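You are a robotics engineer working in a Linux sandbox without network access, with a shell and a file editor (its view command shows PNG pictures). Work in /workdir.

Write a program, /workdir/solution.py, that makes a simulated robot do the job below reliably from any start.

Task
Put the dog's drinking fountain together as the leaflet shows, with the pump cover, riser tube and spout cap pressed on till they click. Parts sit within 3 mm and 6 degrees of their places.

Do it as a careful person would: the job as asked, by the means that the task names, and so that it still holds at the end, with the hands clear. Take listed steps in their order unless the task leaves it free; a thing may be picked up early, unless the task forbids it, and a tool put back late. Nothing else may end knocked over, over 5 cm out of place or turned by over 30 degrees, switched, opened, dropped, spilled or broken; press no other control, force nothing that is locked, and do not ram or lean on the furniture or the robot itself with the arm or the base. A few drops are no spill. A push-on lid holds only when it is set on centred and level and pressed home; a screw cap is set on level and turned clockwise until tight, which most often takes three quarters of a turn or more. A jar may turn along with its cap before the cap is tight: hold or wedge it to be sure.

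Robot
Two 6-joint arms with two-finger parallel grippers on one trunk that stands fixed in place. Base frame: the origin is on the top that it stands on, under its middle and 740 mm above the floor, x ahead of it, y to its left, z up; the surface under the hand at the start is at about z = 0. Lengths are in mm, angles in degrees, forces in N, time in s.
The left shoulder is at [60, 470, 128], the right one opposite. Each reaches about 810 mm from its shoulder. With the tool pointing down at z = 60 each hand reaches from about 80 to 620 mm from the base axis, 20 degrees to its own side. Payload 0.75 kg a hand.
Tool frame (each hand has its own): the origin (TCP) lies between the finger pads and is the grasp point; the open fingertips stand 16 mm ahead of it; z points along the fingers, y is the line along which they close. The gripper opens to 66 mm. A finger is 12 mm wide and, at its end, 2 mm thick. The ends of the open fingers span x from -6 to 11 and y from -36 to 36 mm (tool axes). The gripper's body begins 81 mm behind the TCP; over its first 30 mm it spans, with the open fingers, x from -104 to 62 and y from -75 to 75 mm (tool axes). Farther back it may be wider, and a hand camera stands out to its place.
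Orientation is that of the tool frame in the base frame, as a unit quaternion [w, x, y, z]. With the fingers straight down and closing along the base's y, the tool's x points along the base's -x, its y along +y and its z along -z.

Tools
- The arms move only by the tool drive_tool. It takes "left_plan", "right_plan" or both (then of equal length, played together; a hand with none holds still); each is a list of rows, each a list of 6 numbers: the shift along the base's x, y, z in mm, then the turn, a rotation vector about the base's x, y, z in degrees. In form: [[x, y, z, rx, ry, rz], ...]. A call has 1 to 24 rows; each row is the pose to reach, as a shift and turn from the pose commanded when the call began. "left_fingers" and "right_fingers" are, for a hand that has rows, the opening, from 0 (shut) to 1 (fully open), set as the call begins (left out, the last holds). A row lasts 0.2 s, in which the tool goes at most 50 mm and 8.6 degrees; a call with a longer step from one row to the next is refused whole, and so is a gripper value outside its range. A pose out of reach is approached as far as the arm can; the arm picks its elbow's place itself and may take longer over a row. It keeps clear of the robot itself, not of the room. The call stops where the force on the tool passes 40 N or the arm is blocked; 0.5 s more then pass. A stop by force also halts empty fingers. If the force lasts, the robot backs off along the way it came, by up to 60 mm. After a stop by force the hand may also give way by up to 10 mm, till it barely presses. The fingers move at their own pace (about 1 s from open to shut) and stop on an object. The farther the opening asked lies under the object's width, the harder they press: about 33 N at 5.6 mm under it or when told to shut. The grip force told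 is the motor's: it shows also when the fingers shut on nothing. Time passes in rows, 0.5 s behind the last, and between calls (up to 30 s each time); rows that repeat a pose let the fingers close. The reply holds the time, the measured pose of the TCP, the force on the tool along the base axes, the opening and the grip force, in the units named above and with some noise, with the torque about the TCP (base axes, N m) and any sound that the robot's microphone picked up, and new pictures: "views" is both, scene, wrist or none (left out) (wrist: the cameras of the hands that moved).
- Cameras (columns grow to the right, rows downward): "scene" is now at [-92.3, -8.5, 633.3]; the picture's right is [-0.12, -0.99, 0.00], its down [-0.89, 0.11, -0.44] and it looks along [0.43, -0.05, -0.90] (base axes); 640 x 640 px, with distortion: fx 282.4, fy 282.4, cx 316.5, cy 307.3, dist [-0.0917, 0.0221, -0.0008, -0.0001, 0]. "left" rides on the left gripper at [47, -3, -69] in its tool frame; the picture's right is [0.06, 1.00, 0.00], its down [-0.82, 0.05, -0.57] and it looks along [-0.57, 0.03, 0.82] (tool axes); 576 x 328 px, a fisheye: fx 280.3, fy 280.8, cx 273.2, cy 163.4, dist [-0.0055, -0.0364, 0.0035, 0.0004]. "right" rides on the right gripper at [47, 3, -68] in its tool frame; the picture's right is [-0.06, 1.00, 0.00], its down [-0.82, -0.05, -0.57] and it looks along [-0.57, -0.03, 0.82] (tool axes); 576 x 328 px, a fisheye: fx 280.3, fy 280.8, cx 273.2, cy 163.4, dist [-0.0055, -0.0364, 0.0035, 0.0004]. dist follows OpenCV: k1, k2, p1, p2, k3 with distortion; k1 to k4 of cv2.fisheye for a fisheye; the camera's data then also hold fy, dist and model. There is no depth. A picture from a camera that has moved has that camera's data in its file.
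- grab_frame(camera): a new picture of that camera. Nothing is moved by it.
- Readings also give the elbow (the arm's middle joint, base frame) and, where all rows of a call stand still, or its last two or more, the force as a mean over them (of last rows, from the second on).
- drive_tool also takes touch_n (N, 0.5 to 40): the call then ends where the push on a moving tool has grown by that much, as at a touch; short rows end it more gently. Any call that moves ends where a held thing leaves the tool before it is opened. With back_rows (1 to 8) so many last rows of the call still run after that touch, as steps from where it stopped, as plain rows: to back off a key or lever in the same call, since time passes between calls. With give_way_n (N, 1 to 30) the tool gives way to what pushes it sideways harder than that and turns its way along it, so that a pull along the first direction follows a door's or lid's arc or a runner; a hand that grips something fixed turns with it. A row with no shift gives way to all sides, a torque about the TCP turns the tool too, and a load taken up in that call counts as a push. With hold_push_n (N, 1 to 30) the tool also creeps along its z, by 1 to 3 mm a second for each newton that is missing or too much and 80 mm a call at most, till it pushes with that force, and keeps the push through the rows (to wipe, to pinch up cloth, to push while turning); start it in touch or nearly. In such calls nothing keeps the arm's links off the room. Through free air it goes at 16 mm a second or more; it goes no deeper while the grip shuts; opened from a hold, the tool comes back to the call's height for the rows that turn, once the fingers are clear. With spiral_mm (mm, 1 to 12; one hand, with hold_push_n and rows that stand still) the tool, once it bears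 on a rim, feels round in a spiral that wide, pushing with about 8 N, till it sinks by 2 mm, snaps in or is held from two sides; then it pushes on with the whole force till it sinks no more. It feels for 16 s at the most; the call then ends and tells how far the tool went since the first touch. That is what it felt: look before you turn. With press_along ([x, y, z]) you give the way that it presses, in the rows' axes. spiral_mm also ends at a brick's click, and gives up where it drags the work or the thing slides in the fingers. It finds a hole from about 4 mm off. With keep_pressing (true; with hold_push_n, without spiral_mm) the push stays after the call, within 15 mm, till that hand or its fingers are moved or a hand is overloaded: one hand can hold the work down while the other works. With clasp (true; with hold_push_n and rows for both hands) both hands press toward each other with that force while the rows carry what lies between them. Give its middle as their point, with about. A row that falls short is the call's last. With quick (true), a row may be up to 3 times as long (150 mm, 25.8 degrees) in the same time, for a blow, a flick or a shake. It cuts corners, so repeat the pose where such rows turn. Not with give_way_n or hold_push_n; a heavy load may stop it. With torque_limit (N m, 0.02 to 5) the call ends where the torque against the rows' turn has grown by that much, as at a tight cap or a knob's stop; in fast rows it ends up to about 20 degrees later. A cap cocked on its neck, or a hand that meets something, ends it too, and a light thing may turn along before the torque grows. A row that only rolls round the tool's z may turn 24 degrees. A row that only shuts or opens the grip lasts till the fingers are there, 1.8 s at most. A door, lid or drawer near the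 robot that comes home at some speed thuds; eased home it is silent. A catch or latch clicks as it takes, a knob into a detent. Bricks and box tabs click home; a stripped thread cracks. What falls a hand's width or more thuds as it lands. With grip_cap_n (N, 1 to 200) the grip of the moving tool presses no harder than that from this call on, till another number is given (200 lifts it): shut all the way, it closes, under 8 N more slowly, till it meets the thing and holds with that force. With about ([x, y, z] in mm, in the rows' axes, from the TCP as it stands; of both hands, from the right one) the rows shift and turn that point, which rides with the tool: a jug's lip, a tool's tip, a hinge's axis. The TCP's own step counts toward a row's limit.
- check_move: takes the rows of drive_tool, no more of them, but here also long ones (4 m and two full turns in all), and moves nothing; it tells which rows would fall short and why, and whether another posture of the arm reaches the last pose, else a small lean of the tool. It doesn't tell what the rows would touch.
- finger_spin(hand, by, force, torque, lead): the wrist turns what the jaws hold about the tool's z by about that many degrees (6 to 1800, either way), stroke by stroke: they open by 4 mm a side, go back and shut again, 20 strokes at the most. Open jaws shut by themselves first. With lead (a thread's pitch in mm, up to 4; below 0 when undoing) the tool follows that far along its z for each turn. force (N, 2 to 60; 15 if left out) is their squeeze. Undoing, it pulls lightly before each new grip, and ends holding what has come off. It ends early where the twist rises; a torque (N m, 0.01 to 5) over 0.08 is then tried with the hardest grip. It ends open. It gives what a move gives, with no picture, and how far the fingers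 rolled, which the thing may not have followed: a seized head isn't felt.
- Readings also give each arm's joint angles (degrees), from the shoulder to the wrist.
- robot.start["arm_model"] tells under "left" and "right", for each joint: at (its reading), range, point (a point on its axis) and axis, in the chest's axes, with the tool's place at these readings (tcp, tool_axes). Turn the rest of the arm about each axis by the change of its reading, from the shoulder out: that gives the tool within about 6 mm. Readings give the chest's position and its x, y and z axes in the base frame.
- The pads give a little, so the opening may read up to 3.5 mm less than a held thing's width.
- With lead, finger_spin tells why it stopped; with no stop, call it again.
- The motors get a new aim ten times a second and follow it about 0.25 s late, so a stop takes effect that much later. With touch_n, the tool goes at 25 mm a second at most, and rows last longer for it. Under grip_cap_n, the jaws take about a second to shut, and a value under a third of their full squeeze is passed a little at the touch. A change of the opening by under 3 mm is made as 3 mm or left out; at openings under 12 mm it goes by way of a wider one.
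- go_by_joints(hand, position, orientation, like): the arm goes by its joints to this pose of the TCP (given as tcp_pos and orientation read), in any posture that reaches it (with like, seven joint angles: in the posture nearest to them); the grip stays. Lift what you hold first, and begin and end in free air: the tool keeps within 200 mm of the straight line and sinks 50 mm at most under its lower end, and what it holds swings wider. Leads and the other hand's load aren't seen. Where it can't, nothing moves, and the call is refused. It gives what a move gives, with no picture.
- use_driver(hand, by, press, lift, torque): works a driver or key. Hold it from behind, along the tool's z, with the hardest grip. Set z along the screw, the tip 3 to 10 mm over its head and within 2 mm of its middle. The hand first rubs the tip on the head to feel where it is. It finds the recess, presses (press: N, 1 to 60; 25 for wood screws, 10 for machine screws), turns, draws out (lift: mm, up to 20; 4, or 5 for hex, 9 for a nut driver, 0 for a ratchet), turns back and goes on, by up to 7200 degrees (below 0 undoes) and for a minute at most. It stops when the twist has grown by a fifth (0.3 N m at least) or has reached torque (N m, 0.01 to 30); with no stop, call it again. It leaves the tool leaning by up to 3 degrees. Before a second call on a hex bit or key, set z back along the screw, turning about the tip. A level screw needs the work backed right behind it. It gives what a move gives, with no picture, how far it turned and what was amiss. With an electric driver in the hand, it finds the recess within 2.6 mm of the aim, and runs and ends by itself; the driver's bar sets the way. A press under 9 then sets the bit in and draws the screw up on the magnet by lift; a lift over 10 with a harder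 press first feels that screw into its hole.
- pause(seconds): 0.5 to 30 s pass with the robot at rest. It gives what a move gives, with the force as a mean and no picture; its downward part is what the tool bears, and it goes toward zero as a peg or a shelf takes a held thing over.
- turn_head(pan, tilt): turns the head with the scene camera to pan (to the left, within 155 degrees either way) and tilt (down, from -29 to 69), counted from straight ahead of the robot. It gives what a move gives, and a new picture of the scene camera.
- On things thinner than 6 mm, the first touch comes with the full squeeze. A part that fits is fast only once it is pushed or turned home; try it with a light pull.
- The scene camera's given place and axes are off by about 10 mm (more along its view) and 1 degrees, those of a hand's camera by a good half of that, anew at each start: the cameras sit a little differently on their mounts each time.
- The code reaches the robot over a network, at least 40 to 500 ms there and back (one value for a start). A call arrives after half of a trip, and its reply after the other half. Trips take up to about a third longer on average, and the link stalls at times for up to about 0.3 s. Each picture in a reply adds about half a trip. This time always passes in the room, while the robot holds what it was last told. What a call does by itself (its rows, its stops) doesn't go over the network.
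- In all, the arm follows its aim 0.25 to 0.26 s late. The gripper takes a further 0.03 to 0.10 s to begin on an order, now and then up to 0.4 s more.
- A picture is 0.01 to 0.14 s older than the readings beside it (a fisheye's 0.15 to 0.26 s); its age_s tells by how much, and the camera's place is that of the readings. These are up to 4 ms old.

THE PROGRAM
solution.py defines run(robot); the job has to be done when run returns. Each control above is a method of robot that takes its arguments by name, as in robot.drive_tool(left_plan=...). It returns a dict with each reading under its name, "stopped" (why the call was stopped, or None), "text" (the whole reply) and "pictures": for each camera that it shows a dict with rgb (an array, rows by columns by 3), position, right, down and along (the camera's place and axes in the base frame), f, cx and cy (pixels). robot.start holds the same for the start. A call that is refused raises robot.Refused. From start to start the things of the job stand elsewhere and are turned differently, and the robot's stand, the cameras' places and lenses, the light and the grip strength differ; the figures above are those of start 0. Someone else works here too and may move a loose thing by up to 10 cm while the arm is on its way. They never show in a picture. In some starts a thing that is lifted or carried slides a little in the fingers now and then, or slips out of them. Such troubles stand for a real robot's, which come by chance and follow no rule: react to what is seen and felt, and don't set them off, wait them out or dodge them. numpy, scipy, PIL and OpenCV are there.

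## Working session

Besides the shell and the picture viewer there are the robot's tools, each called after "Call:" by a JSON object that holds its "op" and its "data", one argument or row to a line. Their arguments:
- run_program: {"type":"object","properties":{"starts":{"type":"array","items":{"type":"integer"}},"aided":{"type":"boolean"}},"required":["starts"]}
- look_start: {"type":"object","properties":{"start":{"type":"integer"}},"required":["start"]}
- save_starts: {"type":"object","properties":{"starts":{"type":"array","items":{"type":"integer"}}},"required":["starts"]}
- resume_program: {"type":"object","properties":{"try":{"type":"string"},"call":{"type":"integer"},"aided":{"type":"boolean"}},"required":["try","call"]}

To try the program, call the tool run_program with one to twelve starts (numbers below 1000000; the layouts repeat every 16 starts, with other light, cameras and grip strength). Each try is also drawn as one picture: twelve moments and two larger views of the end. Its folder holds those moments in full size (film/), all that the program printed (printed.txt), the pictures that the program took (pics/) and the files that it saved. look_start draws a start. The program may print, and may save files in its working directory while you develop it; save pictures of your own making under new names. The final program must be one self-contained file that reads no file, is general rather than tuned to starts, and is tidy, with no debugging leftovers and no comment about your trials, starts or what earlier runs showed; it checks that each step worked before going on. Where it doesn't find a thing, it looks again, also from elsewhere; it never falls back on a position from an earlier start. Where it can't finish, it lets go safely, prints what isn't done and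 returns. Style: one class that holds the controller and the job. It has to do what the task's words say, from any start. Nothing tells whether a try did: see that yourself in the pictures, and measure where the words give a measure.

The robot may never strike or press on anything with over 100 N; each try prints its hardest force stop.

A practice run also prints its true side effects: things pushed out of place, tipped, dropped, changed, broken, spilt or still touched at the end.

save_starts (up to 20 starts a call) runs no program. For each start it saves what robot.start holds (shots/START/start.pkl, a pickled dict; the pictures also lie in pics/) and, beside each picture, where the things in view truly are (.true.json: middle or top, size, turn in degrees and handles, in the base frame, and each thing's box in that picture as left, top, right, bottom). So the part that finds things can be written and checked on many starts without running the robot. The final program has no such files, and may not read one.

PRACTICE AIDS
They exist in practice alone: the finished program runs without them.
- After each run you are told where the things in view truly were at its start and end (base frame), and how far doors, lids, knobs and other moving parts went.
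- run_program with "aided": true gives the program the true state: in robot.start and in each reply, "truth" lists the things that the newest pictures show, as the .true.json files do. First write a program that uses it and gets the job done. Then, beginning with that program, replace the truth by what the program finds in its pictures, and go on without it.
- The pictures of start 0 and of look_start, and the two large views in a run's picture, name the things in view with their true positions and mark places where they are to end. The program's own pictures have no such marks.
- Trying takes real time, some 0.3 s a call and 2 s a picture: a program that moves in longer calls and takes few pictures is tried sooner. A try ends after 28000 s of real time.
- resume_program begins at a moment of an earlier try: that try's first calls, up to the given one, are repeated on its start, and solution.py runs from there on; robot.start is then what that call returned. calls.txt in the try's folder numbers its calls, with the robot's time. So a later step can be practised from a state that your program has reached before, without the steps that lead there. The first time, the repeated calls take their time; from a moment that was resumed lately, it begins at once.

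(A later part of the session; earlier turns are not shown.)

```bash
cd /workdir && cat src/d_map.py
```

```text
# ------------------------------------------------------------------------------ the job

CELL = 4.0
TABLE = np.stack(np.meshgrid(np.arange(-120, 780, CELL), np.arange(-720, 720, CELL), indexing="ij"), -1)
# Where the right hand looks at the table from: x, y, z, yaw, tilt.  The left hand mirrors it.
SURVEY = [(300, -300, 230, 60, 10), (430, -270, 230, 90, 0), (330, -240, 200, 100, -10),
          (140, -250, 220, 80, 0), (200, -300, 230, -10, 0), (260, -420, 230, 10, 0)]
PARKING = (250, -470, 220, 0, 0)
TILTS = np.arange(-55.0, 56, 5)
# The line from a hand's camera that passes just under its fingertips.
SIGHT = unit(np.array([-0.33, 0.0, 1.0]))
# The ways in which a part that has fallen may rest: pitch and heading.
RESTS = [(0, 0), (180, 0)] + [(pitch, heading) for pitch in (74, 90, 135) for heading in range(0, 360, 15)]
SAFE_GAP, RELAY_COST, ATTEMPTS = 22.0, 4.0, 14


def lift_off(part):
    """How far above its grip the open hand is clear of a part and has a good view of it."""
    return max(part.height - part.grip_height + 18, 40)


def entry_height(step):
    """How far above its seat a part is clear of the fountain."""
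    return max(BASIN.height - step.seat, step.depth) + 14


def carry(picks, puts, further=0.0):
    """The cheapest pair of stances with the same hand and the same grip."""
    plans = [SimpleNamespace(cost=pick.cost + puts[grip].cost + further, pick=pick, put=puts[grip])
             for grip, pick in picks.items() if grip in puts]
    return min(plans, key=lambda plan: plan.cost, default=SimpleNamespace(cost=np.inf))


def station(hand, x, y, z, yaw, tilt):
    side = 1 if hand == "right" else -1
    return np.array([x, side * y, z], float), facing(side * yaw, tilt)


def given_pose(picture):
    left, _, right = np.linalg.svd(np.c_[picture["right"], picture["down"], picture["along"]])
    return np.array(picture["position"], float), left @ right


def new_thing(part, pose, seated=False):
    """A part at rest.  While it stands upright, every sighting refines its place."""
    return SimpleNamespace(part=part, position=pose[0], rotation=pose[1], expected=pose[0], seated=seated,
                           spread=np.array([40, 40, 2.0 if pose[0][2] else 0.05]))


def pose_of(thing):
    return thing.position, thing.rotation


def extent(thing):
    """The column that a thing takes up: x, y, radius, top."""
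    part, axis = thing.part, thing.rotation[:, 2]
    half, slant = part.height / 2, np.hypot(axis[0], axis[1])
    x, y, z = thing.position + half * axis
    return x, y, np.hypot(part.radius, slant * half), z + abs(axis[2]) * half + slant * part.radius


def aside(offset):
    """The length of an offset's level part."""
    return np.hypot(offset[..., 0], offset[..., 1])


class Mishap(Exception):
    """Something did not go as planned."""


class FountainJob:
    """The controller and the job."""

    def __init__(self, robot):
        self.robot = robot
        self.reply, self.readings = robot.start, dict(robot.start)
        self.errors = {camera: np.zeros(20) for camera in HANDS + ("scene",)}
        self.mount = {hand: relative(self.read_pose(hand), given_pose(robot.start["pictures"][hand]))
                      for hand in HANDS}
        self.command = {hand: self.joints(hand) for hand in HANDS}
        self.load, self.parked = dict.fromkeys(HANDS), dict.fromkeys(HANDS, False)
        self.things, self.sightings, self.leaflet = [], [], None
        self.pocket, self.last_place, self.blocked = None, None, []
        self.clicks, self.done, self.random = 0, 0, np.random.default_rng(0)
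        self.recent, self.settled = [], False

    # ---- readings and pictures

    def take(self, reply):
        """Keep a reply's readings, and count the push fits that snap home or pop off."""
        self.reply = reply
        self.readings.update(reply)
        heard = str(reply.get("heard"))
        self.clicks = max(self.clicks + heard.count("snap") + heard.count("click") - heard.count("pop"), 0)
        return reply

    def read_pose(self, hand):
        w, x, y, z = self.readings[hand + "_orientation"]
        return (np.array(self.readings[hand + "_tcp_pos"], float),
                Rotation.from_quat([x, y, z, w]).as_matrix())

    def joints(self, hand):
        return joints_for(hand, self.read_pose(hand))

    def tool(self, hand):
        return true_tool_pose(hand, self.joints(hand), self.errors[hand])

    def opening(self, hand):
        return self.readings[hand + "_opening"]

    def push(self, hand):
        return self.readings[hand + "_force"][2]

    def shot(self, camera, reply):
        """A reply's picture with all that is needed to place and search it."""
        lens = reply["pictures"][camera]
        shot = SimpleNamespace(camera=camera, lens=lens, rgb=lens["rgb"], tone=tone_of(lens["rgb"]))
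        if camera == "scene":
            position, rotation = given_pose(lens)
            shot.state, shot.opening = np.r_[position, rotation.ravel()], None
        else:
            shot.state, shot.opening = self.joints(camera), self.opening(camera)
        return self.mask(shot)

    def mask(self, shot):
        shot.open = open_view(shot.lens, shot.rgb.shape, self.mount.get(shot.camera), shot.opening)
        shot.colours = colours_of(shot.rgb, shot.open)
        shot.filled = tone_of(fill_vanes(shot.rgb, shot.colours["red"] * shot.open))
        return shot

    def camera_poses(self, camera, states, errors):
        if camera == "scene":
            given = states[..., :3], states[..., 3:].reshape(states.shape[:-1] + (3, 3))
            return compose(given, (errors[14:17], turn(errors[17:])))
        return compose(true_tool_pose(camera, states, errors), self.mount[camera])

    def eye(self, shot):
        return self.camera_poses(shot.camera, shot.state, self.errors[shot.camera])

    # ---- the map of the table

    def calibrate(self):
        """Fit the errors of arms and cameras, and the places of the things, to all sightings."""
        things = list({id(seen.thing): seen.thing for seen in self.sightings}.values())
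        column = {id(thing): 60 + 3 * i for i, thing in enumerate(things)}
        spread = np.concatenate([ARM_SPREAD, ARM_SPREAD, HEAD_SPREAD] + [t.spread for t in things])
        for tolerance in (400, 100, 12, 12, 12):
            now = np.concatenate(list(self.errors.values()) + [t.position - t.expected for t in things])
            normal, push = np.diag(spread ** -2), -now / spread ** 2
            for i, camera in enumerate(self.errors):
                group = [seen for seen in self.sightings if seen.camera == camera]
                for seen, miss, slopes in zip(group, *self.misses(camera, group)):
                    first = column[id(seen.thing)]
                    index = np.r_[20 * i:20 * i + 20, first:first + 3]
                    weighted = slopes.T / (1 + miss @ miss / tolerance)
                    normal[np.ix_(index, index)] += weighted @ slopes
                    push[index] -= weighted @ miss
            change = np.linalg.solve(normal, push)
            for camera, step in zip(self.errors, change[:60].reshape(3, 20)):
                self.errors[camera] = self.errors[camera] + step
            for thing, step in zip(things, change[60:].reshape(-1, 3)):
                thing.position = thing.position + step

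    def misses(self, camera, group):
        """How far one camera's sightings lie from the map, in their spreads, and the slopes."""
        if not group:
            return [], []
        states, places, positions, rotations, roots, offsets = map(np.array, zip(
            *[(s.state, s.thing.position, *s.fit.pose, s.fit.root, s.fit.offset) for s in group]))

        def miss(change):
            eyes, axes = self.camera_poses(camera, states, self.errors[camera] + change[:20])
            poses = np.einsum("nji,nj->ni", axes, places + change[20:] - eyes), axes.swapaxes(1, 2)
            return np.einsum("nij,nj->ni", roots, pose_change((positions, rotations), poses) - offsets)

        now = miss(np.zeros(23))
        return now, np.stack([(miss(1e-3 * step) - now) * 1e3 for step in np.eye(23)], -1)

    def screens(self, shot, ignoring=None):
        """The things that may hide others in a picture, posed in its camera's frame."""
        eye = self.eye(shot)
        poses = [(t.part, relative(eye, pose_of(t))) for t in self.things if t is not ignoring]
        load = self.load.get(shot.camera)
        if load is not None and load is not ignoring:
            poses.append((load.part, relative(self.mount[shot.camera], load.pose)))
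        return poses

    def evidence(self, shots, part):
        """For each cell of the table, how much the pictures look as if the part stood there."""
        radius, bottom, top = part.core
        span = int((radius + 22) / CELL)
        distance = CELL * np.hypot(*np.mgrid[-span:span + 1, -span:span + 1])
        kernels = [distance <= radius, (distance > radius + 10) & (distance <= radius + 22)]
        kernels = [(kernel / kernel.sum()).astype(np.float32) for kernel in kernels]
        coloured, visible = np.zeros((2,) + TABLE.shape[:2], np.float32)
        for shot in shots:
            position, rotation = self.eye(shot)
            for height in (bottom, top):
                cells = np.dstack([TABLE, np.full(TABLE.shape[:2], height)])
                pixels = project(shot.lens, ((cells - position) @ rotation).astype(np.float32))
                weight = sample(shot.open, pixels) * self.unscreened(position, cells, part)
                coloured += weight * (sample(shot.colours[part.colour], pixels) > 127)
                visible += weight
        core, ring = [cv2.filter2D(coloured, -1, kernel) / (cv2.filter2D(visible, -1, kernel) + 0.3)
                      for kernel in kernels]
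        return (core - ring) * self.standing_room(TABLE, 0.6 * part.radius)

    def unscreened(self, eye, points, part):
        """Which points are not hidden behind the basin or the leaflet."""
        rays, clear = eye - points, np.ones(points.shape[:-1], bool)
        for basin in self.find_all(BASIN) if part is not BASIN else []:
            offset = basin.position[:2] - points[..., :2]
            share = np.clip((offset * rays[..., :2]).sum(-1) / ((rays[..., :2] ** 2).sum(-1) + 1e-6),
                            0, (BASIN.height - points[..., 2]) / rays[..., 2])
            clear &= np.linalg.norm(offset - share[..., None] * rays[..., :2], axis=-1) > BASIN.radius
        if self.leaflet is not None:
            for share in np.linspace(0.0, 0.7, 8):
                clear &= self.leaflet_distance(points + share * rays) > 0
        return clear

    def leaflet_distance(self, points):
        x, y, z = np.moveaxis((points - self.leaflet[0]) @ self.leaflet[1], -1, 0)
        slope = np.radians(LEAFLET_LEAN)
        return np.maximum.reduce([z * np.sin(slope) - x * np.cos(slope), x - LEAFLET_DEPTH,
                                  np.abs(y) - LEAFLET_WIDTH / 2, z - LEAFLET_HEIGHT])

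    def ground(self, places):
        """The height of what a part would rest on at these places: the table, or the fountain."""
        top = self.wide_parts()[-1]
        level = BASIN_FLOOR if top.part is BASIN else top.position[2] + POCKET_FLOOR
        return np.where(aside(places - top.position) < BASIN.radius - 6, level, 0.0)

    def standing_room(self, places, room):
        """Which places (x, y) are on the table and have this much room from all that is known."""
        free = (np.abs(places[..., 0] - 340) < 370) & (np.abs(places[..., 1]) < 620)
        for x, y, radius, _ in [*COLUMNS, *map(extent, self.things)]:
            free &= np.hypot(places[..., 0] - x, places[..., 1] - y) > radius + room
        if self.leaflet is not None:
            free &= self.leaflet_distance(np.insert(places, 2, 0, axis=-1)) > room
        return free

    def candidates(self, shots, part, count):
        """The likeliest places of a part on the table, with their evidence."""
        evidence, found = self.evidence(shots, part), []
        while len(found) < count and evidence.max() > 0.1:
            place = TABLE[np.unravel_index(evidence.argmax(), evidence.shape)]
            found.append((np.r_[place, 0.0], evidence.max()))
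            evidence[np.linalg.norm(TABLE - place, axis=2) < part.radius + 20] = 0
        return found

    def shows(self, shot, thing):
        """Whether a picture should show enough of a thing to measure it."""
        pose = relative(self.eye(shot), pose_of(thing))
        points, _, share = visible_outline(shot, thing.part, pose, self.screens(shot, thing))
        return share > 0.3 or (thing.part.wide and len(points) > 70 and aside(pose[0]) < 150)

    def sight(self, shot, thing, reach=5.0, doubt=0.7):
        """Measure a thing in a picture, within reach of its place and doubt of its axis."""
        if not self.shows(shot, thing):
            return None
        part, eye, screens = thing.part, self.eye(shot), self.screens(shot, thing)
        pose = search_outline(shot, part, relative(eye, pose_of(thing)), screens, reach)
        spread = np.diag([reach ** 2] * 3 + [doubt ** 2] * 2)
        spread[:3, :3] -= np.outer(eye[1][2], eye[1][2]) * max(reach ** 2 - (3 * doubt) ** 2, 0)
        fit = fit_outline(shot, part, pose, screens, np.linalg.inv(spread),
                          (8, 6, 5, 4, 3, 2.5, 2, 2) if doubt > 2 else (4, 3, 2.5, 2, 2))
        if fit is None or fit.support < 0.48 - 0.12 * part.rough:
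            return None
        if fit.colour < 0.15 and not (part.wide or thing.seated):
            return None
        return SimpleNamespace(camera=shot.camera, state=shot.state, thing=thing, fit=fit,
                               pose=compose(eye, fit.pose))

    def find_all(self, part):
        return [thing for thing in self.things if thing.part is part]

    def fountain(self):
        """The basin and what is in place in it."""
        return self.find_all(BASIN) + [thing for thing in self.things if thing.seated]

    def wide_parts(self):
        """The parts that tell where the fountain is, from the bottom up."""
        return [thing for thing in self.fountain() if thing.part.wide]

    def forget(self, thing):
        self.things = [other for other in self.things if other is not thing]

    def move(self, thing, position):
        """Note that a thing has moved sideways; the fountain moves as a whole."""
        shift = (position - thing.position) * [1, 1, 0]
        for thing in self.fountain() if thing.seated or thing.part is BASIN else [thing]:
            before = SimpleNamespace(**vars(thing))
            for seen in self.sightings:
                seen.thing = before if seen.thing is thing else seen.thing
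            thing.position, thing.expected = thing.position + shift, thing.expected + shift

    def observe(self, shot, thing, reach=5.0):
        """Measure a thing in a new picture and refine the map by it.  Tell whether it is there."""
        tipped = lean(pose_of(thing)) > 1
        seen = self.sight(shot, thing, reach, 1.5 if tipped else 0.7)
        self.note("observe", thing, seen, shot)
        if seen and tipped:
            thing.position, thing.rotation = seen.pose
        elif seen:
            if aside(seen.pose[0] - thing.position) > 3:
                self.move(thing, seen.pose[0])
            self.sightings.append(seen)
            self.calibrate()
        return seen is not None

    def discover(self, shots, part):
        """Put the best supported place of an upright part on the map, if there is one."""
        best = 0.0, None, []
        for place, evidence in self.candidates(shots, part, 4):
            thing = new_thing(part, upright(place))
            seen = [s for s in (self.sight(shot, thing, 12.0) for shot in shots) if s]
            if seen:
                thing.position = np.median([s.pose[0] for s in seen], 0) * [1, 1, 0]
                seen = [s for s in seen if np.linalg.norm(s.pose[0] - thing.position) < 6]
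                merit = evidence * sum(s.fit.support - 0.35 for s in seen)
                best = max(best, (merit, thing, seen), key=lambda entry: entry[0])
        if best[1] is not None:
            self.things.append(best[1])
            self.sightings += best[2]

    def likely_rests(self, shots, part, place, reach):
        """For each way to rest, the part's likeliest pose near a place; the best first."""
        steps = np.arange(-reach, reach + 1, 2.0)
        places = place + np.stack(np.meshgrid(steps, steps, [0]), -1).reshape(-1, 3)
        places = places[aside(places - place) <= reach]
        for twin in self.find_all(part):
            places = places[aside(places - twin.position) > part.radius]
        places[:, 2] = self.ground(places)
        eyes, middle, found = [self.eye(shot) for shot in shots], np.median(places, 0), []
        for pitch, heading in RESTS[:1] if part.wide else RESTS:
            pose, merit = resting(part, middle, pitch, heading), 0
            for shot, eye in zip(shots, eyes):
                shifts, seen = (places - middle) @ eye[1], relative(eye, pose)
                core = project(shot.lens, core_points(part, seen) + shifts[:, None])
                merit = merit + (outline_merit(shot, part, seen, [], shifts, 2.0)
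                                 + sample(shot.colours[part.colour], core).mean(1) / 128)
            found.append((merit.max(), (pose[0] + places[merit.argmax()] - middle, pose[1])))
        return [pose for _, pose in sorted(found, key=lambda entry: -entry[0])]

    def identify(self, shots, part, poses):
        """Put a part on the map with that one of these poses which all pictures bear out best."""
        best = 0.0, None
        for pose in poses:
            thing = new_thing(part, pose)
            seen = [self.sight(shot, thing, 5.0, 1.0 if lean(pose) % 180 < 1 else 6.0) for shot in shots]
            if all(seen) and np.linalg.norm(seen[0].pose[0] - seen[-1].pose[0]) < 8:
                merit = sum((s.fit.support - 0.35) * (0.5 + s.fit.colour) * s.fit.length ** 0.5 for s in seen)
                self.note("guess", merit, pose, seen)
                if lean(pose) % 180 < 1:
                    pose = np.r_[np.mean([s.pose[0][:2] for s in seen], 0), pose[0][2]], pose[1]
                else:
                    pose = changed(pose, np.mean([pose_change(pose, s.pose) for s in seen], 0))
                best = max(best, (merit * (1.1 if lean(pose) < 1 else 1), pose), key=lambda entry: entry[0])
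        if best[1] is None:
            return None
        self.things.append(new_thing(part, best[1]))
        return self.things[-1]

    def find_pocket(self, shot):
        """Find a free pocket of the tray by the holes in its floor.  Tell whether there is one."""
        tray, eye, yaws = self.find_all(TRAY)[0], self.eye(shot), np.arange(0, 360, 0.25)
        holes = POCKET_HOLES + [POCKET_OFFSET, 0, POCKET_FLOOR]
        ring = np.array([(0, 0, 0), (3.8, 0, 0), (-3.8, 0, 0), (0, 3.8, 0), (0, -3.8, 0)])
        points = tray.position + (holes + ring[:, None])[:, None] @ spin(2, yaws).swapaxes(1, 2)
        pixels = project(shot.lens, (points - eye[0]) @ eye[1])
        values, shown = sample(shot.tone[..., 1].copy(), pixels), sample(shot.open, pixels).min(0)
        merit = (np.clip(values[1:].min(0) - values[0], 0, 20) * shown).sum(1)
        self.note("pocket", yaws[merit.argmax()], merit.max(), np.roll(merit, 720)[merit.argmax()], np.median(merit))
        if merit.max() < 60:
            return False
        self.pocket = spin(2, yaws[merit.argmax()])[:, 0] * POCKET_OFFSET
        for other in self.find_all(FILTER):
            if other.seated:
                other.position = tray.position - self.pocket + POCKET_FLOOR * UP
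        return True

    def find_leaflet(self, shots):
        """Place the leaflet by its pale margin: roughly in the last picture, finely in all."""
        slope = np.array([np.tan(np.radians(LEAFLET_LEAN)), 0, 1])
        inside = [(0, y, 0) + 5 * slope for y in np.linspace(-200, 200, 21)]
        outside = [(-7, y, 0) for y in np.linspace(-200, 200, 21)]
        for side in (-1, 1):
            for height in np.linspace(10, 130, 8):
                inside.append((0, side * (LEAFLET_WIDTH / 2 - 5), 0) + height * slope)
                outside.append((0, side * (LEAFLET_WIDTH / 2 + 7), 0) + height * slope)
        middle = np.array([540.0, 0, 0])
        for group, reach, step in ((shots[-1:], (160, 400), 4), (shots, (20, 20), 2)):
            shifts = np.meshgrid(*[np.arange(-r, r + 1, step) for r in reach], [0])
            places, best = middle + np.stack(shifts, -1).reshape(-1, 1, 3), -np.inf
            for yaw in np.arange(-12, 13, step / 2):
                merit, points = 0, places + np.vstack([inside, outside]) @ spin(2, yaw).T
                for shot in group:
                    position, rotation = self.eye(shot)
                    pixels = project(shot.lens, (points - position) @ rotation)
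                    pale, dark = np.split(sample(shot.tone[..., 2].copy(), pixels), 2, 1)
                    shown = np.multiply(*np.split(sample(shot.open, pixels), 2, 1))
                    merit = merit + (np.clip(pale - dark, -30, 60) * shown).sum(1)
                if merit.max() > best:
                    best, middle = merit.max(), places[merit.argmax(), 0]
                    self.leaflet = middle, spin(2, yaw)

    def build_map(self, shots):
        """Calibrate on the big parts, each picture searched by itself; then find the rest."""
        for hand in HANDS:
            own = [shot for shot in shots if shot.camera == hand]
            self.mount[hand] = fit_mount(own[0].lens, np.mean([shot.tone for shot in own], 0),
                                         self.mount[hand], own[-1].opening)
            for shot in own:
                self.mask(shot)
        for part in (BASIN, TRAY, LID):
            for place, _ in self.candidates(shots, part, 1):
                self.things.append(new_thing(part, upright(place)))
        for reach, doubt in ((45.0, 4.0), (20.0, 2.1), (6.0, 1.0)):
            seen = (self.sight(shot, thing, reach, doubt) for shot in shots for thing in self.things)
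            self.sightings = [s for s in seen if s]
            self.calibrate()
        self.find_leaflet(shots)
        for part in (CAP, IMPELLER, FOAM, FILTER, FILTER, RISER, COVER, PUMP):
            self.discover(shots, part)
        self.calibrate()
```

```bash
cd /workdir && cat src/e_motion.py
```

```text
    # ---- moving

    def joints_to(self, hand, pose):
        """The joint readings at which the fingers truly have this pose."""
        joints = wanted = joints_for(hand, pose)
        for _ in range(5):
            joints = joints + wanted - joints_for(hand, true_tool_pose(hand, joints, self.errors[hand]))
        return joints

    def drive(self, hand, commands, **options):
        """Command joint angles, row by row.  Tell whether all rows were played."""
        path = [self.command[hand]]
        for joints in commands:
            start, end = tool_pose(hand, path[-1]), tool_pose(hand, joints)
            length = max(np.linalg.norm(end[0] - start[0]) / 44,
                         np.linalg.norm(turn_between(start[1], end[1])) / 7.2)
            path += list(np.linspace(path[-1], joints, int(length) + 2)[1:])
        for first in range(1, len(path), 18):
            start = tool_pose(hand, self.command[hand])
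            positions, rotations = tool_pose(hand, np.array(path[first:first + 18]))
            rows = np.c_[positions - start[0], turn_between(start[1], rotations)]
            reply = self.take(self.robot.drive_tool(**{hand + "_plan": rows.tolist()}, **options))
            stopped = reply["stopped"] or any("out of reach" in key for key in reply)
            self.command[hand] = self.joints(hand) if stopped else path[first:first + 18][-1]
            if self.load[hand] and self.opening(hand) < self.load[hand].part.width - 9:
                self.lose(hand)
            if stopped:
                return False
        return True

    def lose(self, hand):
        """Note where the held part has left the fingers."""
        name, self.last_place = self.load[hand].part.name, self.load_pose(hand)[0]
        self.load[hand] = None
        raise Mishap(f"the {name} slipped out of the fingers")

    def load_pose(self, hand):
        return compose(self.tool(hand), self.load[hand].pose)

    def lead(self, hand):
        """How far each joint's command is ahead of it, as far as friction can explain that."""
        return np.clip(self.command[hand] - self.joints(hand), -PLAY, PLAY)

    def follow(self, hand, path):
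        """Go along joint readings in free air, each command ahead by what friction takes."""
        before, lead, commands = self.joints(hand), self.lead(hand), []
        for joints in path:
            way = np.sign(joints - before) * (np.abs(joints - before) > 0.08 * PLAY + 0.02)
            lead = np.where(way != 0, way * np.maximum(way * lead, 0.6 * PLAY), lead)
            commands.append(joints + lead)
            before = joints
        done = self.drive(hand, commands + commands[-1:])
        self.command[hand] = self.joints(hand) + self.lead(hand)
        return done

    def shares(self, start, end, pace):
        """How far along a move each row lies, eased at both ends."""
        length = max(np.linalg.norm(end[0] - start[0]) / pace,
                     np.linalg.norm(turn_between(start[1], end[1])) * 6 / pace)
        even = np.linspace(0, 1, int(1.3 * length) + 2)[1:]
        return 0.4 * even + 0.6 * (1 - np.cos(np.pi * even)) / 2

    def line(self, hand, pose, pace=30.0):
        """Move the fingers straight to a pose, by at most pace a row."""
        start = self.tool(hand)
        shares = self.shares(start, pose, pace)[:, None]
        poses = (start[0] + shares * (pose[0] - start[0]),
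                 turn(shares * turn_between(start[1], pose[1])) @ start[1])
        return self.follow(hand, self.joints_to(hand, poses))

    def swing(self, hand, pose):
        """Move to a pose with all joints turning evenly."""
        start, end = self.joints(hand), self.joints_to(hand, pose)
        pace = 40.0 if self.load[hand] is None else 28.0
        count = int(1.3 * max(np.abs(end - start).max() * 6,
                              np.linalg.norm(pose[0] - self.tool(hand)[0]) * 1.1) / pace) + 2
        even = np.linspace(0, 1, count)[1:, None]
        return self.follow(hand, start + (0.4 * even + 0.3 * (1 - np.cos(np.pi * even))) * (end - start))

    def miss(self, hand, pose, point):
        """How far a point that rides with the tool lies from where a pose puts it."""
        return compose(self.tool(hand), upright(point))[0] - compose(pose, upright(point))[0]

    def slopes(self, hand, point):
        """How a point that rides with the tool shifts, and the tool turns, with each joint (6 x 6)."""
        nudged = self.joints(hand) + 0.01 * np.vstack([np.zeros(6), np.eye(6)])
        places, rotations = compose(true_tool_pose(hand, nudged, self.errors[hand]), upright(point))
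        return 100 * np.c_[places[1:] - places[0], turn_between(rotations[0], rotations[1:])].T

    def steer(self, hand, point, shift, turning=(0, 0, 0)):
        """The change of command for a small shift; while the shoulder sticks, the others stand in."""
        slopes, others = self.slopes(hand, point), [0, 2, 3, 4, 5]
        change = np.linalg.solve(slopes, np.r_[shift, turning])
        if abs(self.lead(hand)[1] + change[1]) < 0.9 * PLAY[1]:
            slopes[3:] *= 0.5
            change[others] += np.linalg.lstsq(slopes[:, others], slopes[:, 1] * change[1], rcond=None)[0]
        return change

    def nudge(self, hand, pose, point, drop, slack=0.0):
        """Take one step down, steering back what a point is off sideways by more than slack."""
        miss = self.miss(hand, pose, point)
        shift = np.r_[-unit(miss[:2]) * np.clip(0.8 * (aside(miss) - slack), 0, 3), -drop]
        turning = 0.25 * turn_between(self.tool(hand)[1], pose[1])
        done = self.drive(hand, [self.command[hand] + self.steer(hand, point, shift, turning)])
        self.note("step", hand, self.miss(hand, pose, point), self.push(hand), drop)
        return done

    def descend(self, hand, pose, point, height, slack=0.0):
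        """Creep down until a point that rides with the tool is this high above a pose.

        Every step goes down, so that friction keeps each joint on one side of its play.
        Tell whether it got there.
        """
        lowest, stalled = np.inf, 0.0
        while (above := self.miss(hand, pose, point)[2]) > height + 0.8:
            if above < lowest - 1:
                lowest, stalled = above, 0.0
            drop = np.clip(0.65 * (above - height), 1.5, 5.0)
            if self.push(hand) > 15 or stalled > (4 if self.push(hand) > 7.5 else 14):
                return False
            if not self.nudge(hand, pose, point, drop, slack):
                return False
            stalled += drop
        return True

    def wiggle(self, hand, point):
        """Circle a little, keeping the push, so that a part slides off a chamfer."""
        circle = spin(2, np.arange(0, 450, 45))[:, :, 0] * 2.5
        self.drive(hand, [self.command[hand] + self.steer(hand, point, shift) for shift in circle]
                   + [self.command[hand]])

    def press(self, hand, point, clicks):
        """Push a point that rides with the tool straight down, ever harder, until so many have clicked."""
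        joints, start, slopes = self.joints(hand), self.tool(hand), self.slopes(hand, point)
        force, back = 8.0, np.zeros(6)
        while self.clicks < clicks and force < 45:
            done = self.drive(hand, [joints - force * np.degrees(slopes[2]) / 1000 / STIFFNESS + back] * 2)
            miss = self.miss(hand, start, point)
            self.note("press", force, miss, turn_between(start[1], self.tool(hand)[1]))
            if not done or miss[2] < -4.5:
                break
            back -= np.linalg.solve(slopes, np.r_[1.5 * miss[:2], np.zeros(4)])
            force += 4 if self.push(hand) < 28 else 2
        self.relax(hand)

    def relax(self, hand):
        """Stop pushing on whatever the hand has met."""
        self.drive(hand, [self.joints(hand)] * 2)

    def set_fingers(self, hand, opening):
        opening = min(opening, 66.0)
        rows = 2 + int(min(abs(opening - self.opening(hand)), 60) / 20)
        self.drive(hand, [self.command[hand]] * rows, **{hand + "_fingers": opening / 66})

    def look(self, hand):
        self.drive(hand, [self.command[hand]], views="wrist")
        return self.shot(hand, self.reply)

    def overview(self, pan=0.0, tilt=57.0):
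        return self.shot("scene", self.take(self.robot.turn_head(pan=pan, tilt=tilt)))

    # ---- planning

    def clearance(self, hand, joints, opening, load=None, over=None):
        """The least gap between arm and surroundings at each of these joint readings (n, 6).

        Things that stand under the place `over` are left out, except for the basin's wall.
        """
        position, rotation = true_tool_pose(hand, joints, self.errors[hand])
        body = body_points()
        points = np.vstack([body, finger_points(opening)])
        if load is not None:
            rim = spin(2, np.arange(0, 360, 20))[:, :, 0] * load.part.radius
            rim = np.vstack([rim, rim / 2, rim + (0 if load.part.wide else load.part.height) * UP])
            points = np.vstack([points, rim @ load.pose[1].T + load.pose[0]])
        points = position[:, None] + points @ rotation.swapaxes(1, 2)
        wrist = position - HAND * rotation[..., 2]
        elbow = SHOULDER[hand] + UPPER_ARM * (
            spin(2, joints[:, 0]) @ spin(1, joints[:, 1] + ELBOW_KINK - 90))[..., 0]
        forearm = wrist[:, None] + (elbow - wrist)[:, None] * np.linspace(0.15, 1, 6)[:, None]
        bulk = np.r_[np.zeros(points.shape[1]), np.full(6, 42.0)]
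        points = np.concatenate([points, forearm], 1)
        rings = [(x, y, -1e3, radius + 5, top) for x, y, radius, top in COLUMNS]
        for thing in self.things:
            x, y, radius, top = extent(thing)
            if thing.part is BASIN:
                rings += [(x, y, 99, radius, top), (x, y, 88, radius, 75)]
            elif over is None or np.hypot(x - over[0], y - over[1]) > radius:
                rings.append((x, y, -1e3, radius, top))
        gap = np.full(points.shape[:2], np.inf) if self.leaflet is None else self.leaflet_distance(points) - 8
        gap[:, :len(body)] = np.minimum(gap, points[..., 2])[:, :len(body)]
        for x, y, inner, outer, top in rings:
            radius = np.hypot(points[..., 0] - x, points[..., 1] - y)
            beside, above = np.maximum(radius - outer, inner - radius), points[..., 2] - top
            gap = np.minimum(gap, np.where((beside > 0) & (above > 0), np.hypot(beside, above),
                                           np.maximum(beside, above)))
        return (gap - bulk).min(1)

    def route(self, hand, goal):
        """The safest low way from above the hand to above a goal: its least gap and its corners."""
        start, load = self.tool(hand), self.load[hand]

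        def judge(corners):
            joints = np.array([self.joints_to(hand, pose) for pose in corners])
            path = np.linspace(joints[:-1], joints[1:], 28, axis=1)
            gaps = self.clearance(hand, path.reshape(-1, 6), self.opening(hand), load).reshape(-1, 28)
            risk = (np.maximum(SAFE_GAP + 4 - gaps, 0) ** 2).mean(1)
            length = np.abs(np.diff(joints, axis=0)).max(1)
            return SimpleNamespace(corners=corners, gap=gaps.min(), risk=risk @ (length + 5) / 60)

        lowest = BASIN.height + 20 + (16 if load is None else max(load.pose[0][2], 16))
        best = None
        for height in np.arange(lowest, 300, 18):
            way = judge([self.highest(hand, pose, height) for pose in (start, goal)])
            best = way if best is None or way.risk < 0.9 * best.risk else best
            if best.risk < 1:
                return best
        first, last = [self.highest(hand, pose, 230) for pose in (start, goal)]
        ends = [self.joints_to(hand, pose) for pose in (first, last)]
        between = ends[0] + self.random.random((80, 1)) * (ends[1] - ends[0])
        positions, rotations = true_tool_pose(hand, between, self.errors[hand])
        positions[:, :2] += self.random.normal(0, 100, (80, 2))
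        positions[:, 2] = self.random.uniform(140, 290, 80)
        rotations = spin(2, self.random.normal(0, 25, 80)) @ rotations
        usable = within_range(self.joints_to(hand, (positions, rotations)))
        for via in zip(positions[usable], rotations[usable]):
            way = judge([first, via, last])
            best = way if way.risk < 0.7 * best.risk - 3 else best
        return best

    def highest(self, hand, pose, height):
        """The pose raised to this height, or as far towards it as the arm reaches."""
        lifts = np.linspace(0, max(height - pose[0][2], 0), 24)
        poses = pose[0] + np.outer(lifts, UP), np.tile(pose[1], (24, 1, 1))
        reached = np.logical_and.accumulate(within_range(self.joints_to(hand, poses)))
        return raised(pose, lifts[max(reached.sum() - 1, 0)])

    def go_over(self, hand, pose):
        """Go up, across and down to a pose."""
        now = self.tool(hand)
        if aside(pose[0] - now[0]) < 12 and np.linalg.norm(turn_between(pose[1], now[1])) < 12:
            done = self.line(hand, raised(now, pose[0][2] + 8 - now[0][2]), 15) and self.line(hand, pose, 10)
        else:
            way = self.route(hand, pose)
            self.note("route", way)
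            if way.gap < 2:
                raise Mishap(f"the {hand} hand has no clear way")
            done = way.corners[0][0][2] < now[0][2] + 3 or self.line(hand, way.corners[0])
            for corner in way.corners[1:]:
                done = done and self.swing(hand, corner)
            done = done and self.line(hand, pose)
        if not done:
            raise Mishap(f"the {hand} hand was stopped on its way")

    def park(self, *hands):
        for hand in hands:
            if not self.parked[hand]:
                self.go_over(hand, station(hand, *PARKING))
                self.parked[hand] = True

    def travel(self, hand, pose):
        """Take a hand to a pose, with the other one out of its way."""
        self.park(HANDS[hand == "left"])
        self.parked[hand] = False
        self.go_over(hand, pose)

    def awkwardness(self, hand, pose, yaws, tilts, gap):
        """The cost of tool poses: little room, a twisted wrist, or a way that was blocked before."""
        twist = (yaws - heading_of(pose[0].mean(0) - SHOULDER[hand]) + 180) % 360 - 180
        cost = np.maximum(SAFE_GAP - gap, 0) ** 2 / 25 + (twist / 70) ** 2 + np.abs(tilts) / 12
        for position, rotation in self.blocked:
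            angle = np.linalg.norm(turn_between(rotation, pose[1]), axis=1)
            cost += 10 * np.exp(-(angle / 30) ** 2) * (np.linalg.norm(pose[0] - position, axis=1) < 50)
        return np.where(gap > 5, cost, np.inf)

    def viewpoints(self, hand, place, distance):
        """Tool poses from which a hand's camera sees a place, each with its cost and line of sight."""
        yaws, tilts = [grid.ravel() for grid in np.meshgrid(np.arange(0.0, 360, 15), (-15.0, 0, 15, 30))]
        rotations = facing(yaws, tilts)
        eyes = place - distance * rotations @ SIGHT
        pose = eyes - rotations @ self.mount[hand][0], rotations
        joints, basin = self.joints_to(hand, pose), self.find_all(BASIN)[0].position
        gap = self.clearance(hand, joints, 66.0) - 8
        gap[~within_range(joints) | hidden(BASIN.profile, eyes - basin, place - basin)] = 0
        cost = self.awkwardness(hand, pose, yaws, tilts, gap) + self.random.random(len(gap))
        return [SimpleNamespace(hand=hand, cost=cost[i], pose=(pose[0][i], rotations[i]),
                                line=place - eyes[i]) for i in np.flatnonzero(np.isfinite(cost))]

    def look_at(self, place, distance, hands=HANDS, count=1):
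        """Take pictures of a place with one hand's camera, each from another side."""
        views, shots = [view for hand in hands for view in self.viewpoints(hand, place, distance)], []
        while views and len(shots) < count:
            best = min(views, key=lambda view: view.cost)
            views = [view for view in views
                     if view.hand == best.hand and angle_between(view.line, best.line) > 22]
            if self.opening(best.hand) < 60:
                self.set_fingers(best.hand, 66)
            self.travel(best.hand, best.pose)
            shots.append(self.look(best.hand))
        return shots

    def stances(self, part, pose, turning, lift, most_tilt=90):
        """The best way to hold a part with this pose, for each hand and angle to the part's axis."""
        pitch, found = 5 * round(lean(pose) / 5), {}
        if 25 < pitch < 155:
            yaws, pitches = heading_of(pose[1][:, 2]) + np.array([0, 180]), np.array([pitch, -pitch])
        else:
            yaws, pitches = np.arange(0.0, 360, 10), np.full(36, 180 * round(pitch / 180))
        tilts = TILTS[np.abs(TILTS) <= most_tilt]
        yaws, pitches, tilts = [grid.ravel() for grid in np.broadcast_arrays(yaws, pitches, tilts[:, None])]
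        tool = grip_pose(part, pose, yaws, tilts, turning)
        for hand in HANDS:
            joints, gap = self.joints_to(hand, tool), np.zeros(len(yaws))
            usable = within_range(joints) & within_range(self.joints_to(hand, raised(tool, lift)))
            if usable.any():
                gap[usable] = self.clearance(hand, joints[usable], min(part.width + 24, 66),
                                             over=pose[0] + part.waist * pose[1][:, 2])
            cost = self.awkwardness(hand, tool, yaws, tilts, gap)
            for i in np.argsort(cost)[:np.isfinite(cost).sum()]:
                found.setdefault((hand, (pitches[i] + tilts[i]) % 360),
                                 SimpleNamespace(cost=cost[i], yaw=yaws[i], tilt=tilts[i], pose=pose,
                                                 hand=hand, turning=turning))
        return found

    def free_spots(self, part, origin):
        """Places on the table to put a part down at, well apart and the handiest first."""
        places = TABLE[::4, ::4].reshape(-1, 2)
        room = np.hypot(part.radius, part.height / 2)
        places = places[self.standing_room(places, room + 14) & (np.abs(places[:, 1]) < 480)]
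        roomy = sum(self.standing_room(places, room + margin) for margin in (25, 40, 55, 70))
        places = np.insert(places, 2, 0, axis=1)
        far = np.array([np.linalg.norm(places - SHOULDER[hand], axis=1) for hand in HANDS])
        nearest = np.argmin([np.linalg.norm(origin - SHOULDER[hand]) for hand in HANDS])
        rank = (np.maximum(far[[nearest, 1]] - 470, 0).sum(0) / 15 - 1.5 * roomy
                + np.maximum(260 - far.min(0), 0) / 15 + aside(places - origin) / 150)
        spots = []
        while len(spots) < 8 and np.isfinite(rank).any():
            spots.append(places[rank.argmin()])
            rank[aside(places - spots[-1]) < 45] = np.inf
        return spots

    def seat_stances(self, step):
        return self.stances(step.part, upright(self.seat_of(step)), False, entry_height(step), step.tilt)

    def relay(self, step, picks, origin, turning):
        """The best carry to a spot on the table, counting what is then left to do from there."""
        part, ends, plans = step.part, self.seat_stances(step), []
        for spot in self.free_spots(part, origin):
            stand = self.stances(part, upright(spot), turning, lift_off(part))
            onward = min(carry(stand, ends).cost, 60)
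            plans.append(carry(picks, stand, onward))
            if turning:
                for heading in range(0, 360, 30):
                    lying = self.stances(part, resting(part, spot, 90, heading), True, lift_off(part))
                    plans.append(carry(picks, lying, onward + carry(lying, stand, 3 * RELAY_COST).cost))
                inverted = self.stances(part, resting(part, spot, 180, 0), True, lift_off(part))
                plans.append(carry(picks, inverted, onward + 100))
        return min(plans + [carry({}, {})], key=lambda plan: plan.cost)

    def plan(self, thing, step):
        """How to bring a thing on: to its seat, or first to a handier spot or pose on the table."""
        part, turning = thing.part, lean(pose_of(thing)) > 25
        picks = self.stances(part, pose_of(thing), turning, lift_off(part))
        best = carry({} if turning else picks, self.seat_stances(step))
        best.relay = False
        if best.cost > RELAY_COST:
            self.forget(thing)
            other = self.relay(step, picks, thing.position, turning)
            self.things.append(thing)
            if other.cost + RELAY_COST < best.cost:
                best, other.relay = other, True
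        if not np.isfinite(best.cost):
            raise Mishap(f"no hand can take the {part.name} to its place")
        return best
```

```bash
cd /workdir && cat src/f_job.py
```

```text
    # ---- looking for things

    def survey(self):
        """Take pictures of the whole table with both hands and the head."""
        shots = []
        for hand in HANDS:
            for numbers in SURVEY + [PARKING]:
                if self.things:
                    self.travel(hand, station(hand, *numbers))
                else:
                    self.swing(hand, station(hand, *numbers))
                if numbers is not PARKING:
                    shots.append(self.look(hand))
            self.parked[hand] = True
        return shots + [self.overview()]

    def look_from_above(self):
        self.park(*HANDS)
        return [self.overview(pan, 60.0) for pan in (25.0, -25.0)]

    def inspect(self, step, place, reach):
        """Look closely for a step's part near a place, resting in any way, or at its seat."""
        part, seat = step.part, self.seat_of(step)
        place = np.r_[place[:2], self.ground(place)]
        shots = self.look_at(place + 15 * UP, 180 + part.radius * part.wide, count=2)
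        if not shots:
            return None
        poses = self.likely_rests(shots, part, place, reach)
        poses = poses[:10] + [pose for pose in poses[10:] if lean(pose) % 180 < 1]
        if aside(seat - place) < reach:
            poses += [upright(seat + share * step.depth * UP) for share in (0, 0.5, 1)]
        thing = self.identify(shots, part, poses)
        self.note("inspect", part, place, thing)
        self.recent += shots
        return thing

    def find(self, step):
        """The loose part for a step.  If it isn't on the map, look for it in ever more places."""
        part, tried = step.part, []
        for thing in self.find_all(part):
            if not thing.seated:
                return thing
        hint, self.last_place, self.recent = self.last_place, None, []
        places = [] if hint is None else [hint]
        basin = self.find_all(BASIN)[0].position
        if hint is not None and aside(hint - basin) < BASIN.radius + 40:
            places.append(basin)
        for place in places:
            if thing := self.inspect(step, place, 84 if place is basin else 50):
                return thing
        for look_round in (self.look_from_above, self.survey):
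            self.recent += look_round()
            for place, _ in self.candidates(self.recent, part, 3):
                if all(aside(place - other) > 20 for other in tried):
                    tried.append(place)
                    if thing := self.inspect(step, place, 50):
                        return thing
        if thing := self.inspect(step, basin, 84):
            return thing
        raise Mishap(f"the {part.name} is nowhere to be seen")

    def check_fountain(self, shot):
        """Refine the fountain's place by a picture; it must be there if the picture should show it."""
        found = [self.observe(shot, thing) for thing in self.wide_parts() if self.shows(shot, thing)]
        if found and not any(found):
            raise Mishap("the basin is not where it was")

    def trace_fountain(self, shot, reach):
        """Follow the fountain if it has moved by up to reach.  Tell how far that was."""
        fountain, things = self.fountain(), self.things
        top = self.wide_parts()[-1]
        probe = new_thing(top.part, pose_of(top))
        self.things = [thing for thing in things if all(thing is not part for part in fountain)]
        for reach, doubt in ((reach, 4.0), (20.0, 2.1), (6.0, 1.0)):
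            if seen := self.sight(shot, probe, reach, doubt):
                eye = self.eye(shot)[0]
                probe.position = eye + (seen.pose[0] - eye) * (top.position - eye)[2] / (seen.pose[0] - eye)[2]
        self.things = things
        moved = aside(probe.position - top.position) if seen else 0.0
        self.note("trace", shot.camera, seen and seen.fit.support, probe.position - top.position)
        if moved > 5:
            self.move(top, probe.position)
        return moved

    def view_fountain(self, hands):
        """Measure the fountain from above with one of these hands."""
        for shot in self.look_at(self.find_all(BASIN)[0].position + 90 * UP, 220, hands):
            if not self.observe(shot, self.wide_parts()[-1]):
                self.trace_fountain(shot, 60.0)
            self.check_fountain(shot)
            return shot
        return None

    def seat_of(self, step):
        if step.part is FILTER:
            return (self.find_all(TRAY)[0].position + self.pocket) * [1, 1, 0] + step.seat * UP
        return self.find_all(BASIN)[0].position + step.seat * UP

    # ---- handling a part

    def measure_load(self, hand, shot):
        """Measure how the held part sits in the fingers: as it was gripped, unless it has slid."""
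        load, mount = self.load[hand], self.mount[hand]
        screens, axes = self.screens(shot, load), np.eye(5)
        axes[:3, :3] = mount[1]
        firm, loose = [axes.T @ np.diag(np.array(spread) ** -2.0) @ axes
                       for spread in ([0.6, 0.3, 1.0, 0.5, 0.7], [2.5, 0.5, 5.0, 1.0, 5.0])]
        for reach in (4.0, 12.0):
            start = search_outline(shot, load.part, relative(mount, load.pose), screens, reach)
            fit = fit_outline(shot, load.part, start, screens, loose, (6, 5, 4, 3, 2.5, 2, 2))
            if fit and fit.support > 0.45 - 0.12 * load.part.rough:
                break
        else:
            self.note("load unseen", fit and (fit.support, fit.colour))
            if load.part.squeeze and not (fit and fit.colour > 0.3):
                self.lose(hand)
            return
        gripped = relative(mount, load.gripped)
        miss, weight = pose_change(gripped, fit.pose) + fit.offset, fit.root.T @ fit.root
        for trust in (firm, loose):
            change = np.linalg.solve(weight + trust, weight @ miss)
            if change @ trust @ miss < 20:
                break
        load.pose = compose(mount, changed(gripped, change))
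        self.note("load", fit, change @ trust @ miss, trust is loose, relative(load.gripped, load.pose))

    def confirm(self, hand, thing):
        """Look at a thing under the hand; take it off the map if it isn't there any more."""
        shot = self.look(hand)
        if self.shows(shot, thing) and not self.observe(shot, thing):
            self.forget(thing)
            self.last_place = thing.position
            raise Mishap(f"the {thing.part.name} is not where it was")

    def pick(self, thing, stance):
        hand, part = stance.hand, thing.part

        def grip():
            yaw = stance.yaw
            if 25 < lean(stance.pose) < 155:
                yaw += heading_of(thing.rotation[:, 2]) - heading_of(stance.pose[1][:, 2])
            return grip_pose(part, pose_of(thing), yaw, stance.tilt, stance.turning)

        self.set_fingers(hand, part.width + 24)
        self.travel(hand, raised(grip(), lift_off(part)))
        self.confirm(hand, thing)
        self.line(hand, raised(grip(), max(lift_off(part) - 18, 24)), 12)
        self.descend(hand, grip(), FINGERTIPS, 10, 0.5)
        self.confirm(hand, thing)
        self.descend(hand, grip(), FINGERTIPS, -1.0 if stance.turning else 0.5, 0.5)
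        if self.miss(hand, grip(), FINGERTIPS)[2] > 4:
            self.blocked.append(self.tool(hand))
            raise Mishap(f"the hand does not get down to the {part.name}")
        self.set_fingers(hand, part.squeeze)
        self.forget(thing)
        position, rotation = relative(self.tool(hand), pose_of(thing))
        self.note("grip", position - relative(grip(), pose_of(thing))[0], self.opening(hand))
        if abs(self.opening(hand) - part.width + 1.5) > 5:
            self.set_fingers(hand, part.width + 24)
            self.last_place = thing.position
            raise Mishap(f"the fingers did not close on the {part.name}")
        pose = position * [1, 0, 1], spin(1, np.degrees(np.arctan2(rotation[0, 2], rotation[2, 2])))
        self.load[hand] = SimpleNamespace(part=part, pose=pose, gripped=pose)
        self.line(hand, raised(self.tool(hand), 25), 10)
        self.measure_load(hand, self.look(hand))

    def holding_pose(self, stance, pose):
        """The tool pose that gives the held part this pose."""
        position, rotation = self.load[stance.hand].pose
        tool = facing(stance.yaw, stance.tilt)
        axis, wanted = tool @ rotation[:, 2], pose[1][:, 2]
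        tool = turn(unit(np.cross(axis, wanted)) * angle_between(axis, wanted)) @ tool
        return pose[0] - tool @ position, tool

    def release(self, hand):
        """Stop pushing, open the fingers and lift the hand clear."""
        self.relax(hand)
        part, self.last_place = self.load[hand].part, self.load_pose(hand)[0]
        self.load[hand] = None
        self.set_fingers(hand, part.width + 14)
        self.line(hand, raised(self.tool(hand), lift_off(part)), 15)

    def put_down(self, stance):
        """Set the held part on the table.  One that doesn't stand upright may roll: it is looked for anew."""
        hand, load = stance.hand, self.load[stance.hand]
        self.travel(hand, raised(self.holding_pose(stance, stance.pose), 25))
        self.measure_load(hand, self.look(hand))
        self.descend(hand, self.holding_pose(stance, stance.pose), load.pose[0], -1.0, 2.0)
        self.release(hand)
        if lean(stance.pose) < 1:
            self.things.append(new_thing(load.part, upright(self.last_place * [1, 1, 0])))
            self.confirm(hand, self.things[-1])

    def slide_in(self, hand, step, pose):
        """Lower the held part into its place.  Tell how far above its seat it stays."""
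        foot = self.load[hand].pose[0]
        self.line(hand, raised(pose, step.depth + 18), 10)
        self.note("begin", hand, step)
        self.descend(hand, pose, foot, step.depth + 3)
        for _ in range(4):
            miss = self.miss(hand, pose, foot)
            if aside(miss) < 0.6 or miss[2] < step.depth:
                break
            self.nudge(hand, pose, foot, 0.5)
        self.note("aimed", hand, step)
        self.descend(hand, pose, foot, step.stop, 0.3)
        for _ in range(2):
            if self.miss(hand, pose, foot)[2] > min(step.guided - 0.5, step.stop + 5.5) and self.push(hand) > 7:
                self.note("down", hand, step)
                self.wiggle(hand, foot)
                self.descend(hand, pose, foot, step.stop, 1.0)
        self.note("down", hand, step)
        return self.miss(hand, pose, foot)[2]

    def insert(self, step, stance):
        """Bring the held part into its place and let go; one that clicks is pressed first."""
        hand, load = stance.hand, self.load[stance.hand]

        def hover(height):
            self.travel(hand, raised(self.holding_pose(stance, upright(self.seat_of(step))), height))
            shot = self.look(hand)
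            self.measure_load(hand, shot)
            self.check_fountain(shot)
            shift, turned = relative(load.gripped, load.pose)
            if np.linalg.norm(shift + (turned[:, 2] - UP) * load.part.grip_height) > 7 or lean((0, turned)) > 10:
                raise Mishap(f"the {load.part.name} has slid in the fingers")

        if entry_height(step) > step.depth + 40:
            hover(entry_height(step) + 4)
        for offset in ((0, 0, 0), (-1.5, 0, 0), (1.5, 0, 0), (0, 1.5, 0), (0, -1.5, 0)):
            hover(step.depth + 30)
            place = self.seat_of(step) + spin(2, stance.yaw) @ offset
            if self.slide_in(hand, step, self.holding_pose(stance, upright(place))) < step.guided:
                break
        else:
            self.blocked.append(self.tool(hand))
            raise Mishap(f"the {load.part.name} does not go in")
        if step.clicks:
            self.press(hand, load.pose[0], self.clicks_due(step))
        self.note("rests", hand, step)
        self.release(hand)

    def clicks_due(self, step):
        """How many push fits are home once this step is done."""
        return sum(other.clicks for other in STEPS[:self.done]) + step.clicks

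    def touch_top(self, step, stance):
        """Push on the top of a part in its place with the fingertips.  Tell how high it stands."""
        hand, (opening, height) = stance.hand, step.pad
        rotation, tips = facing(stance.yaw, stance.tilt), FINGERTIPS + [0, 0, 3]
        height += 4.7 * abs(np.sin(np.radians(stance.tilt)))
        pose = self.seat_of(step) + height * UP - rotation @ tips, rotation
        self.travel(hand, raised(pose, max(step.depth - step.stop, 16) + 12))
        self.set_fingers(hand, opening)
        self.descend(hand, pose, tips, 0, 0.5)
        above = self.miss(hand, pose, tips)[2]
        self.note("tips", self.miss(hand, pose, tips), self.push(hand))
        if above < min(step.guided, 6) and (step.clicks or step.part is COVER):
            self.press(hand, tips, self.clicks_due(step))
        self.line(hand, raised(pose, max(step.depth - step.stop, 16) + 12), 15)
        self.set_fingers(hand, 66)
        return above

    def looks_seated(self, hand, step):
        """Whether the hand's camera shows the part at its seat at all, and whether exactly so."""
        shot = self.look(hand)
        self.check_fountain(shot)
        thing = new_thing(step.part, upright(self.seat_of(step)), seated=True)
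        seen = self.sight(shot, thing, 5.0, 2.0)
        colour = colour_share(shot, step.part, relative(self.eye(shot), pose_of(thing)), self.screens(shot))
        self.note("placed", thing, seen, colour)
        exact = seen and np.linalg.norm(seen.pose[0] - thing.position) < 2.8 and lean(seen.pose) < 3
        return bool(seen) or colour > 0.4, bool(exact)

    def settle(self, step, stance):
        """Make sure that a part which was let go at its seat is home; push it there if need be."""
        there, exact = self.looks_seated(stance.hand, step)
        if step.clicks:
            for _ in range(2):
                if there and self.clicks < self.clicks_due(step):
                    self.touch_top(step, stance)
            if self.clicks < self.clicks_due(step):
                raise Mishap(f"the {step.part.name} does not click")
        elif not exact:
            if self.touch_top(step, stance) > 3 or not self.looks_seated(stance.hand, step)[0]:
                raise Mishap(f"the {step.part.name} does not sit in its place")
        self.things.append(new_thing(step.part, upright(self.seat_of(step)), seated=True))

    # ---- the job

    def fit_part(self, step):
        """Bring a step's part on by one carry.  Tell whether it is in its place now."""
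        if step.part is FILTER:
            shot = self.view_fountain(HANDS)
            if shot is None or not self.find_pocket(shot):
                raise Mishap("no free pocket is to be seen in the tray")
        thing = self.find(step)
        offset = thing.position - self.seat_of(step)
        if np.linalg.norm(offset) < 4 and lean(pose_of(thing)) < 6 and not self.settled:
            self.forget(thing)
            stance = min(self.seat_stances(step).values(), key=lambda stance: stance.cost)
            self.travel(stance.hand, raised(grip_pose(step.part, stance.pose, stance.yaw, stance.tilt, False),
                                            lift_off(step.part)))
        else:
            plan = self.plan(thing, step)
            self.note("plan", step.part.name, plan)
            self.pick(thing, plan.pick)
            if plan.relay:
                self.put_down(plan.put)
                return False
            self.insert(step, stance := plan.put)
        self.settled, self.last_place = True, self.seat_of(step)
        self.settle(step, stance)
        self.settled, self.last_place = False, None
        return True

    def empty_hands(self):
        """Put down on the table whatever is held."""
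        for hand in HANDS:
            if load := self.load[hand]:
                self.measure_load(hand, self.look(hand))
                axis = load.pose[1][:, 2]
                angle = 5 * round(np.degrees(np.arctan2(-axis[0], -axis[2])) / 5) % 360
                held = {(hand, angle): SimpleNamespace(cost=0.0)}
                plan = self.relay(STEPS[self.done], held, self.tool(hand)[0], 30 < angle < 330)
                if not np.isfinite(plan.cost):
                    raise Mishap(f"there is no room to put the {load.part.name} down")
                self.put_down(plan.put)

    def recover(self):
        """After a mishap: back off, find the fountain again, and empty the hands."""
        for hand in HANDS:
            if not self.parked[hand]:
                self.relax(hand)
                self.line(hand, self.highest(hand, self.tool(hand), 200), 20)
        self.park(*HANDS)
        moved = self.trace_fountain(self.overview(), 130.0)
        self.empty_hands()
        for hands in [("left",), ("right",)] if moved > 5 else [HANDS]:
            self.view_fountain(hands)

    def do_step(self, step):
        troubled = False
        for _ in range(ATTEMPTS):
            try:
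                if troubled:
                    self.recover()
                troubled = False
                if self.fit_part(step):
                    return
            except (Mishap, self.robot.Refused, np.linalg.LinAlgError) as mishap:
                print(f"Trouble with the {step.part.name}: {mishap}.")
                self.note("MISHAP", mishap)
                troubled = True
        raise Mishap(f"the {step.part.name} could not be fitted")

    def withdraw(self):
        """Let go of whatever is held, as low as can be, and take the hands away."""
        try:
            self.empty_hands()
        except (Mishap, self.robot.Refused):
            for hand in HANDS:
                if self.load[hand]:
                    self.descend(hand, raised(self.tool(hand), -self.tool(hand)[0][2]), FINGERTIPS, 0)
                    self.release(hand)
        self.park(*HANDS)

    def run(self):
        try:
            if not self.things:
                self.build_map([self.shot(hand, self.robot.start) for hand in HANDS] + self.survey())
            for step in STEPS[self.done:]:
                self.note("state")
                self.do_step(step)
                self.done += 1
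        except (Mishap, self.robot.Refused) as mishap:
            print(f"Giving up: {mishap}.")
        try:
            self.withdraw()
        except (Mishap, self.robot.Refused) as mishap:
            print(f"The hands are not clear: {mishap}.")
        left = [step.part.name for step in STEPS[self.done:]]
        print(f"Not fitted: {', '.join(left)}." if left else "The fountain is put together.")


def run(robot):
    FountainJob(robot).run()
```

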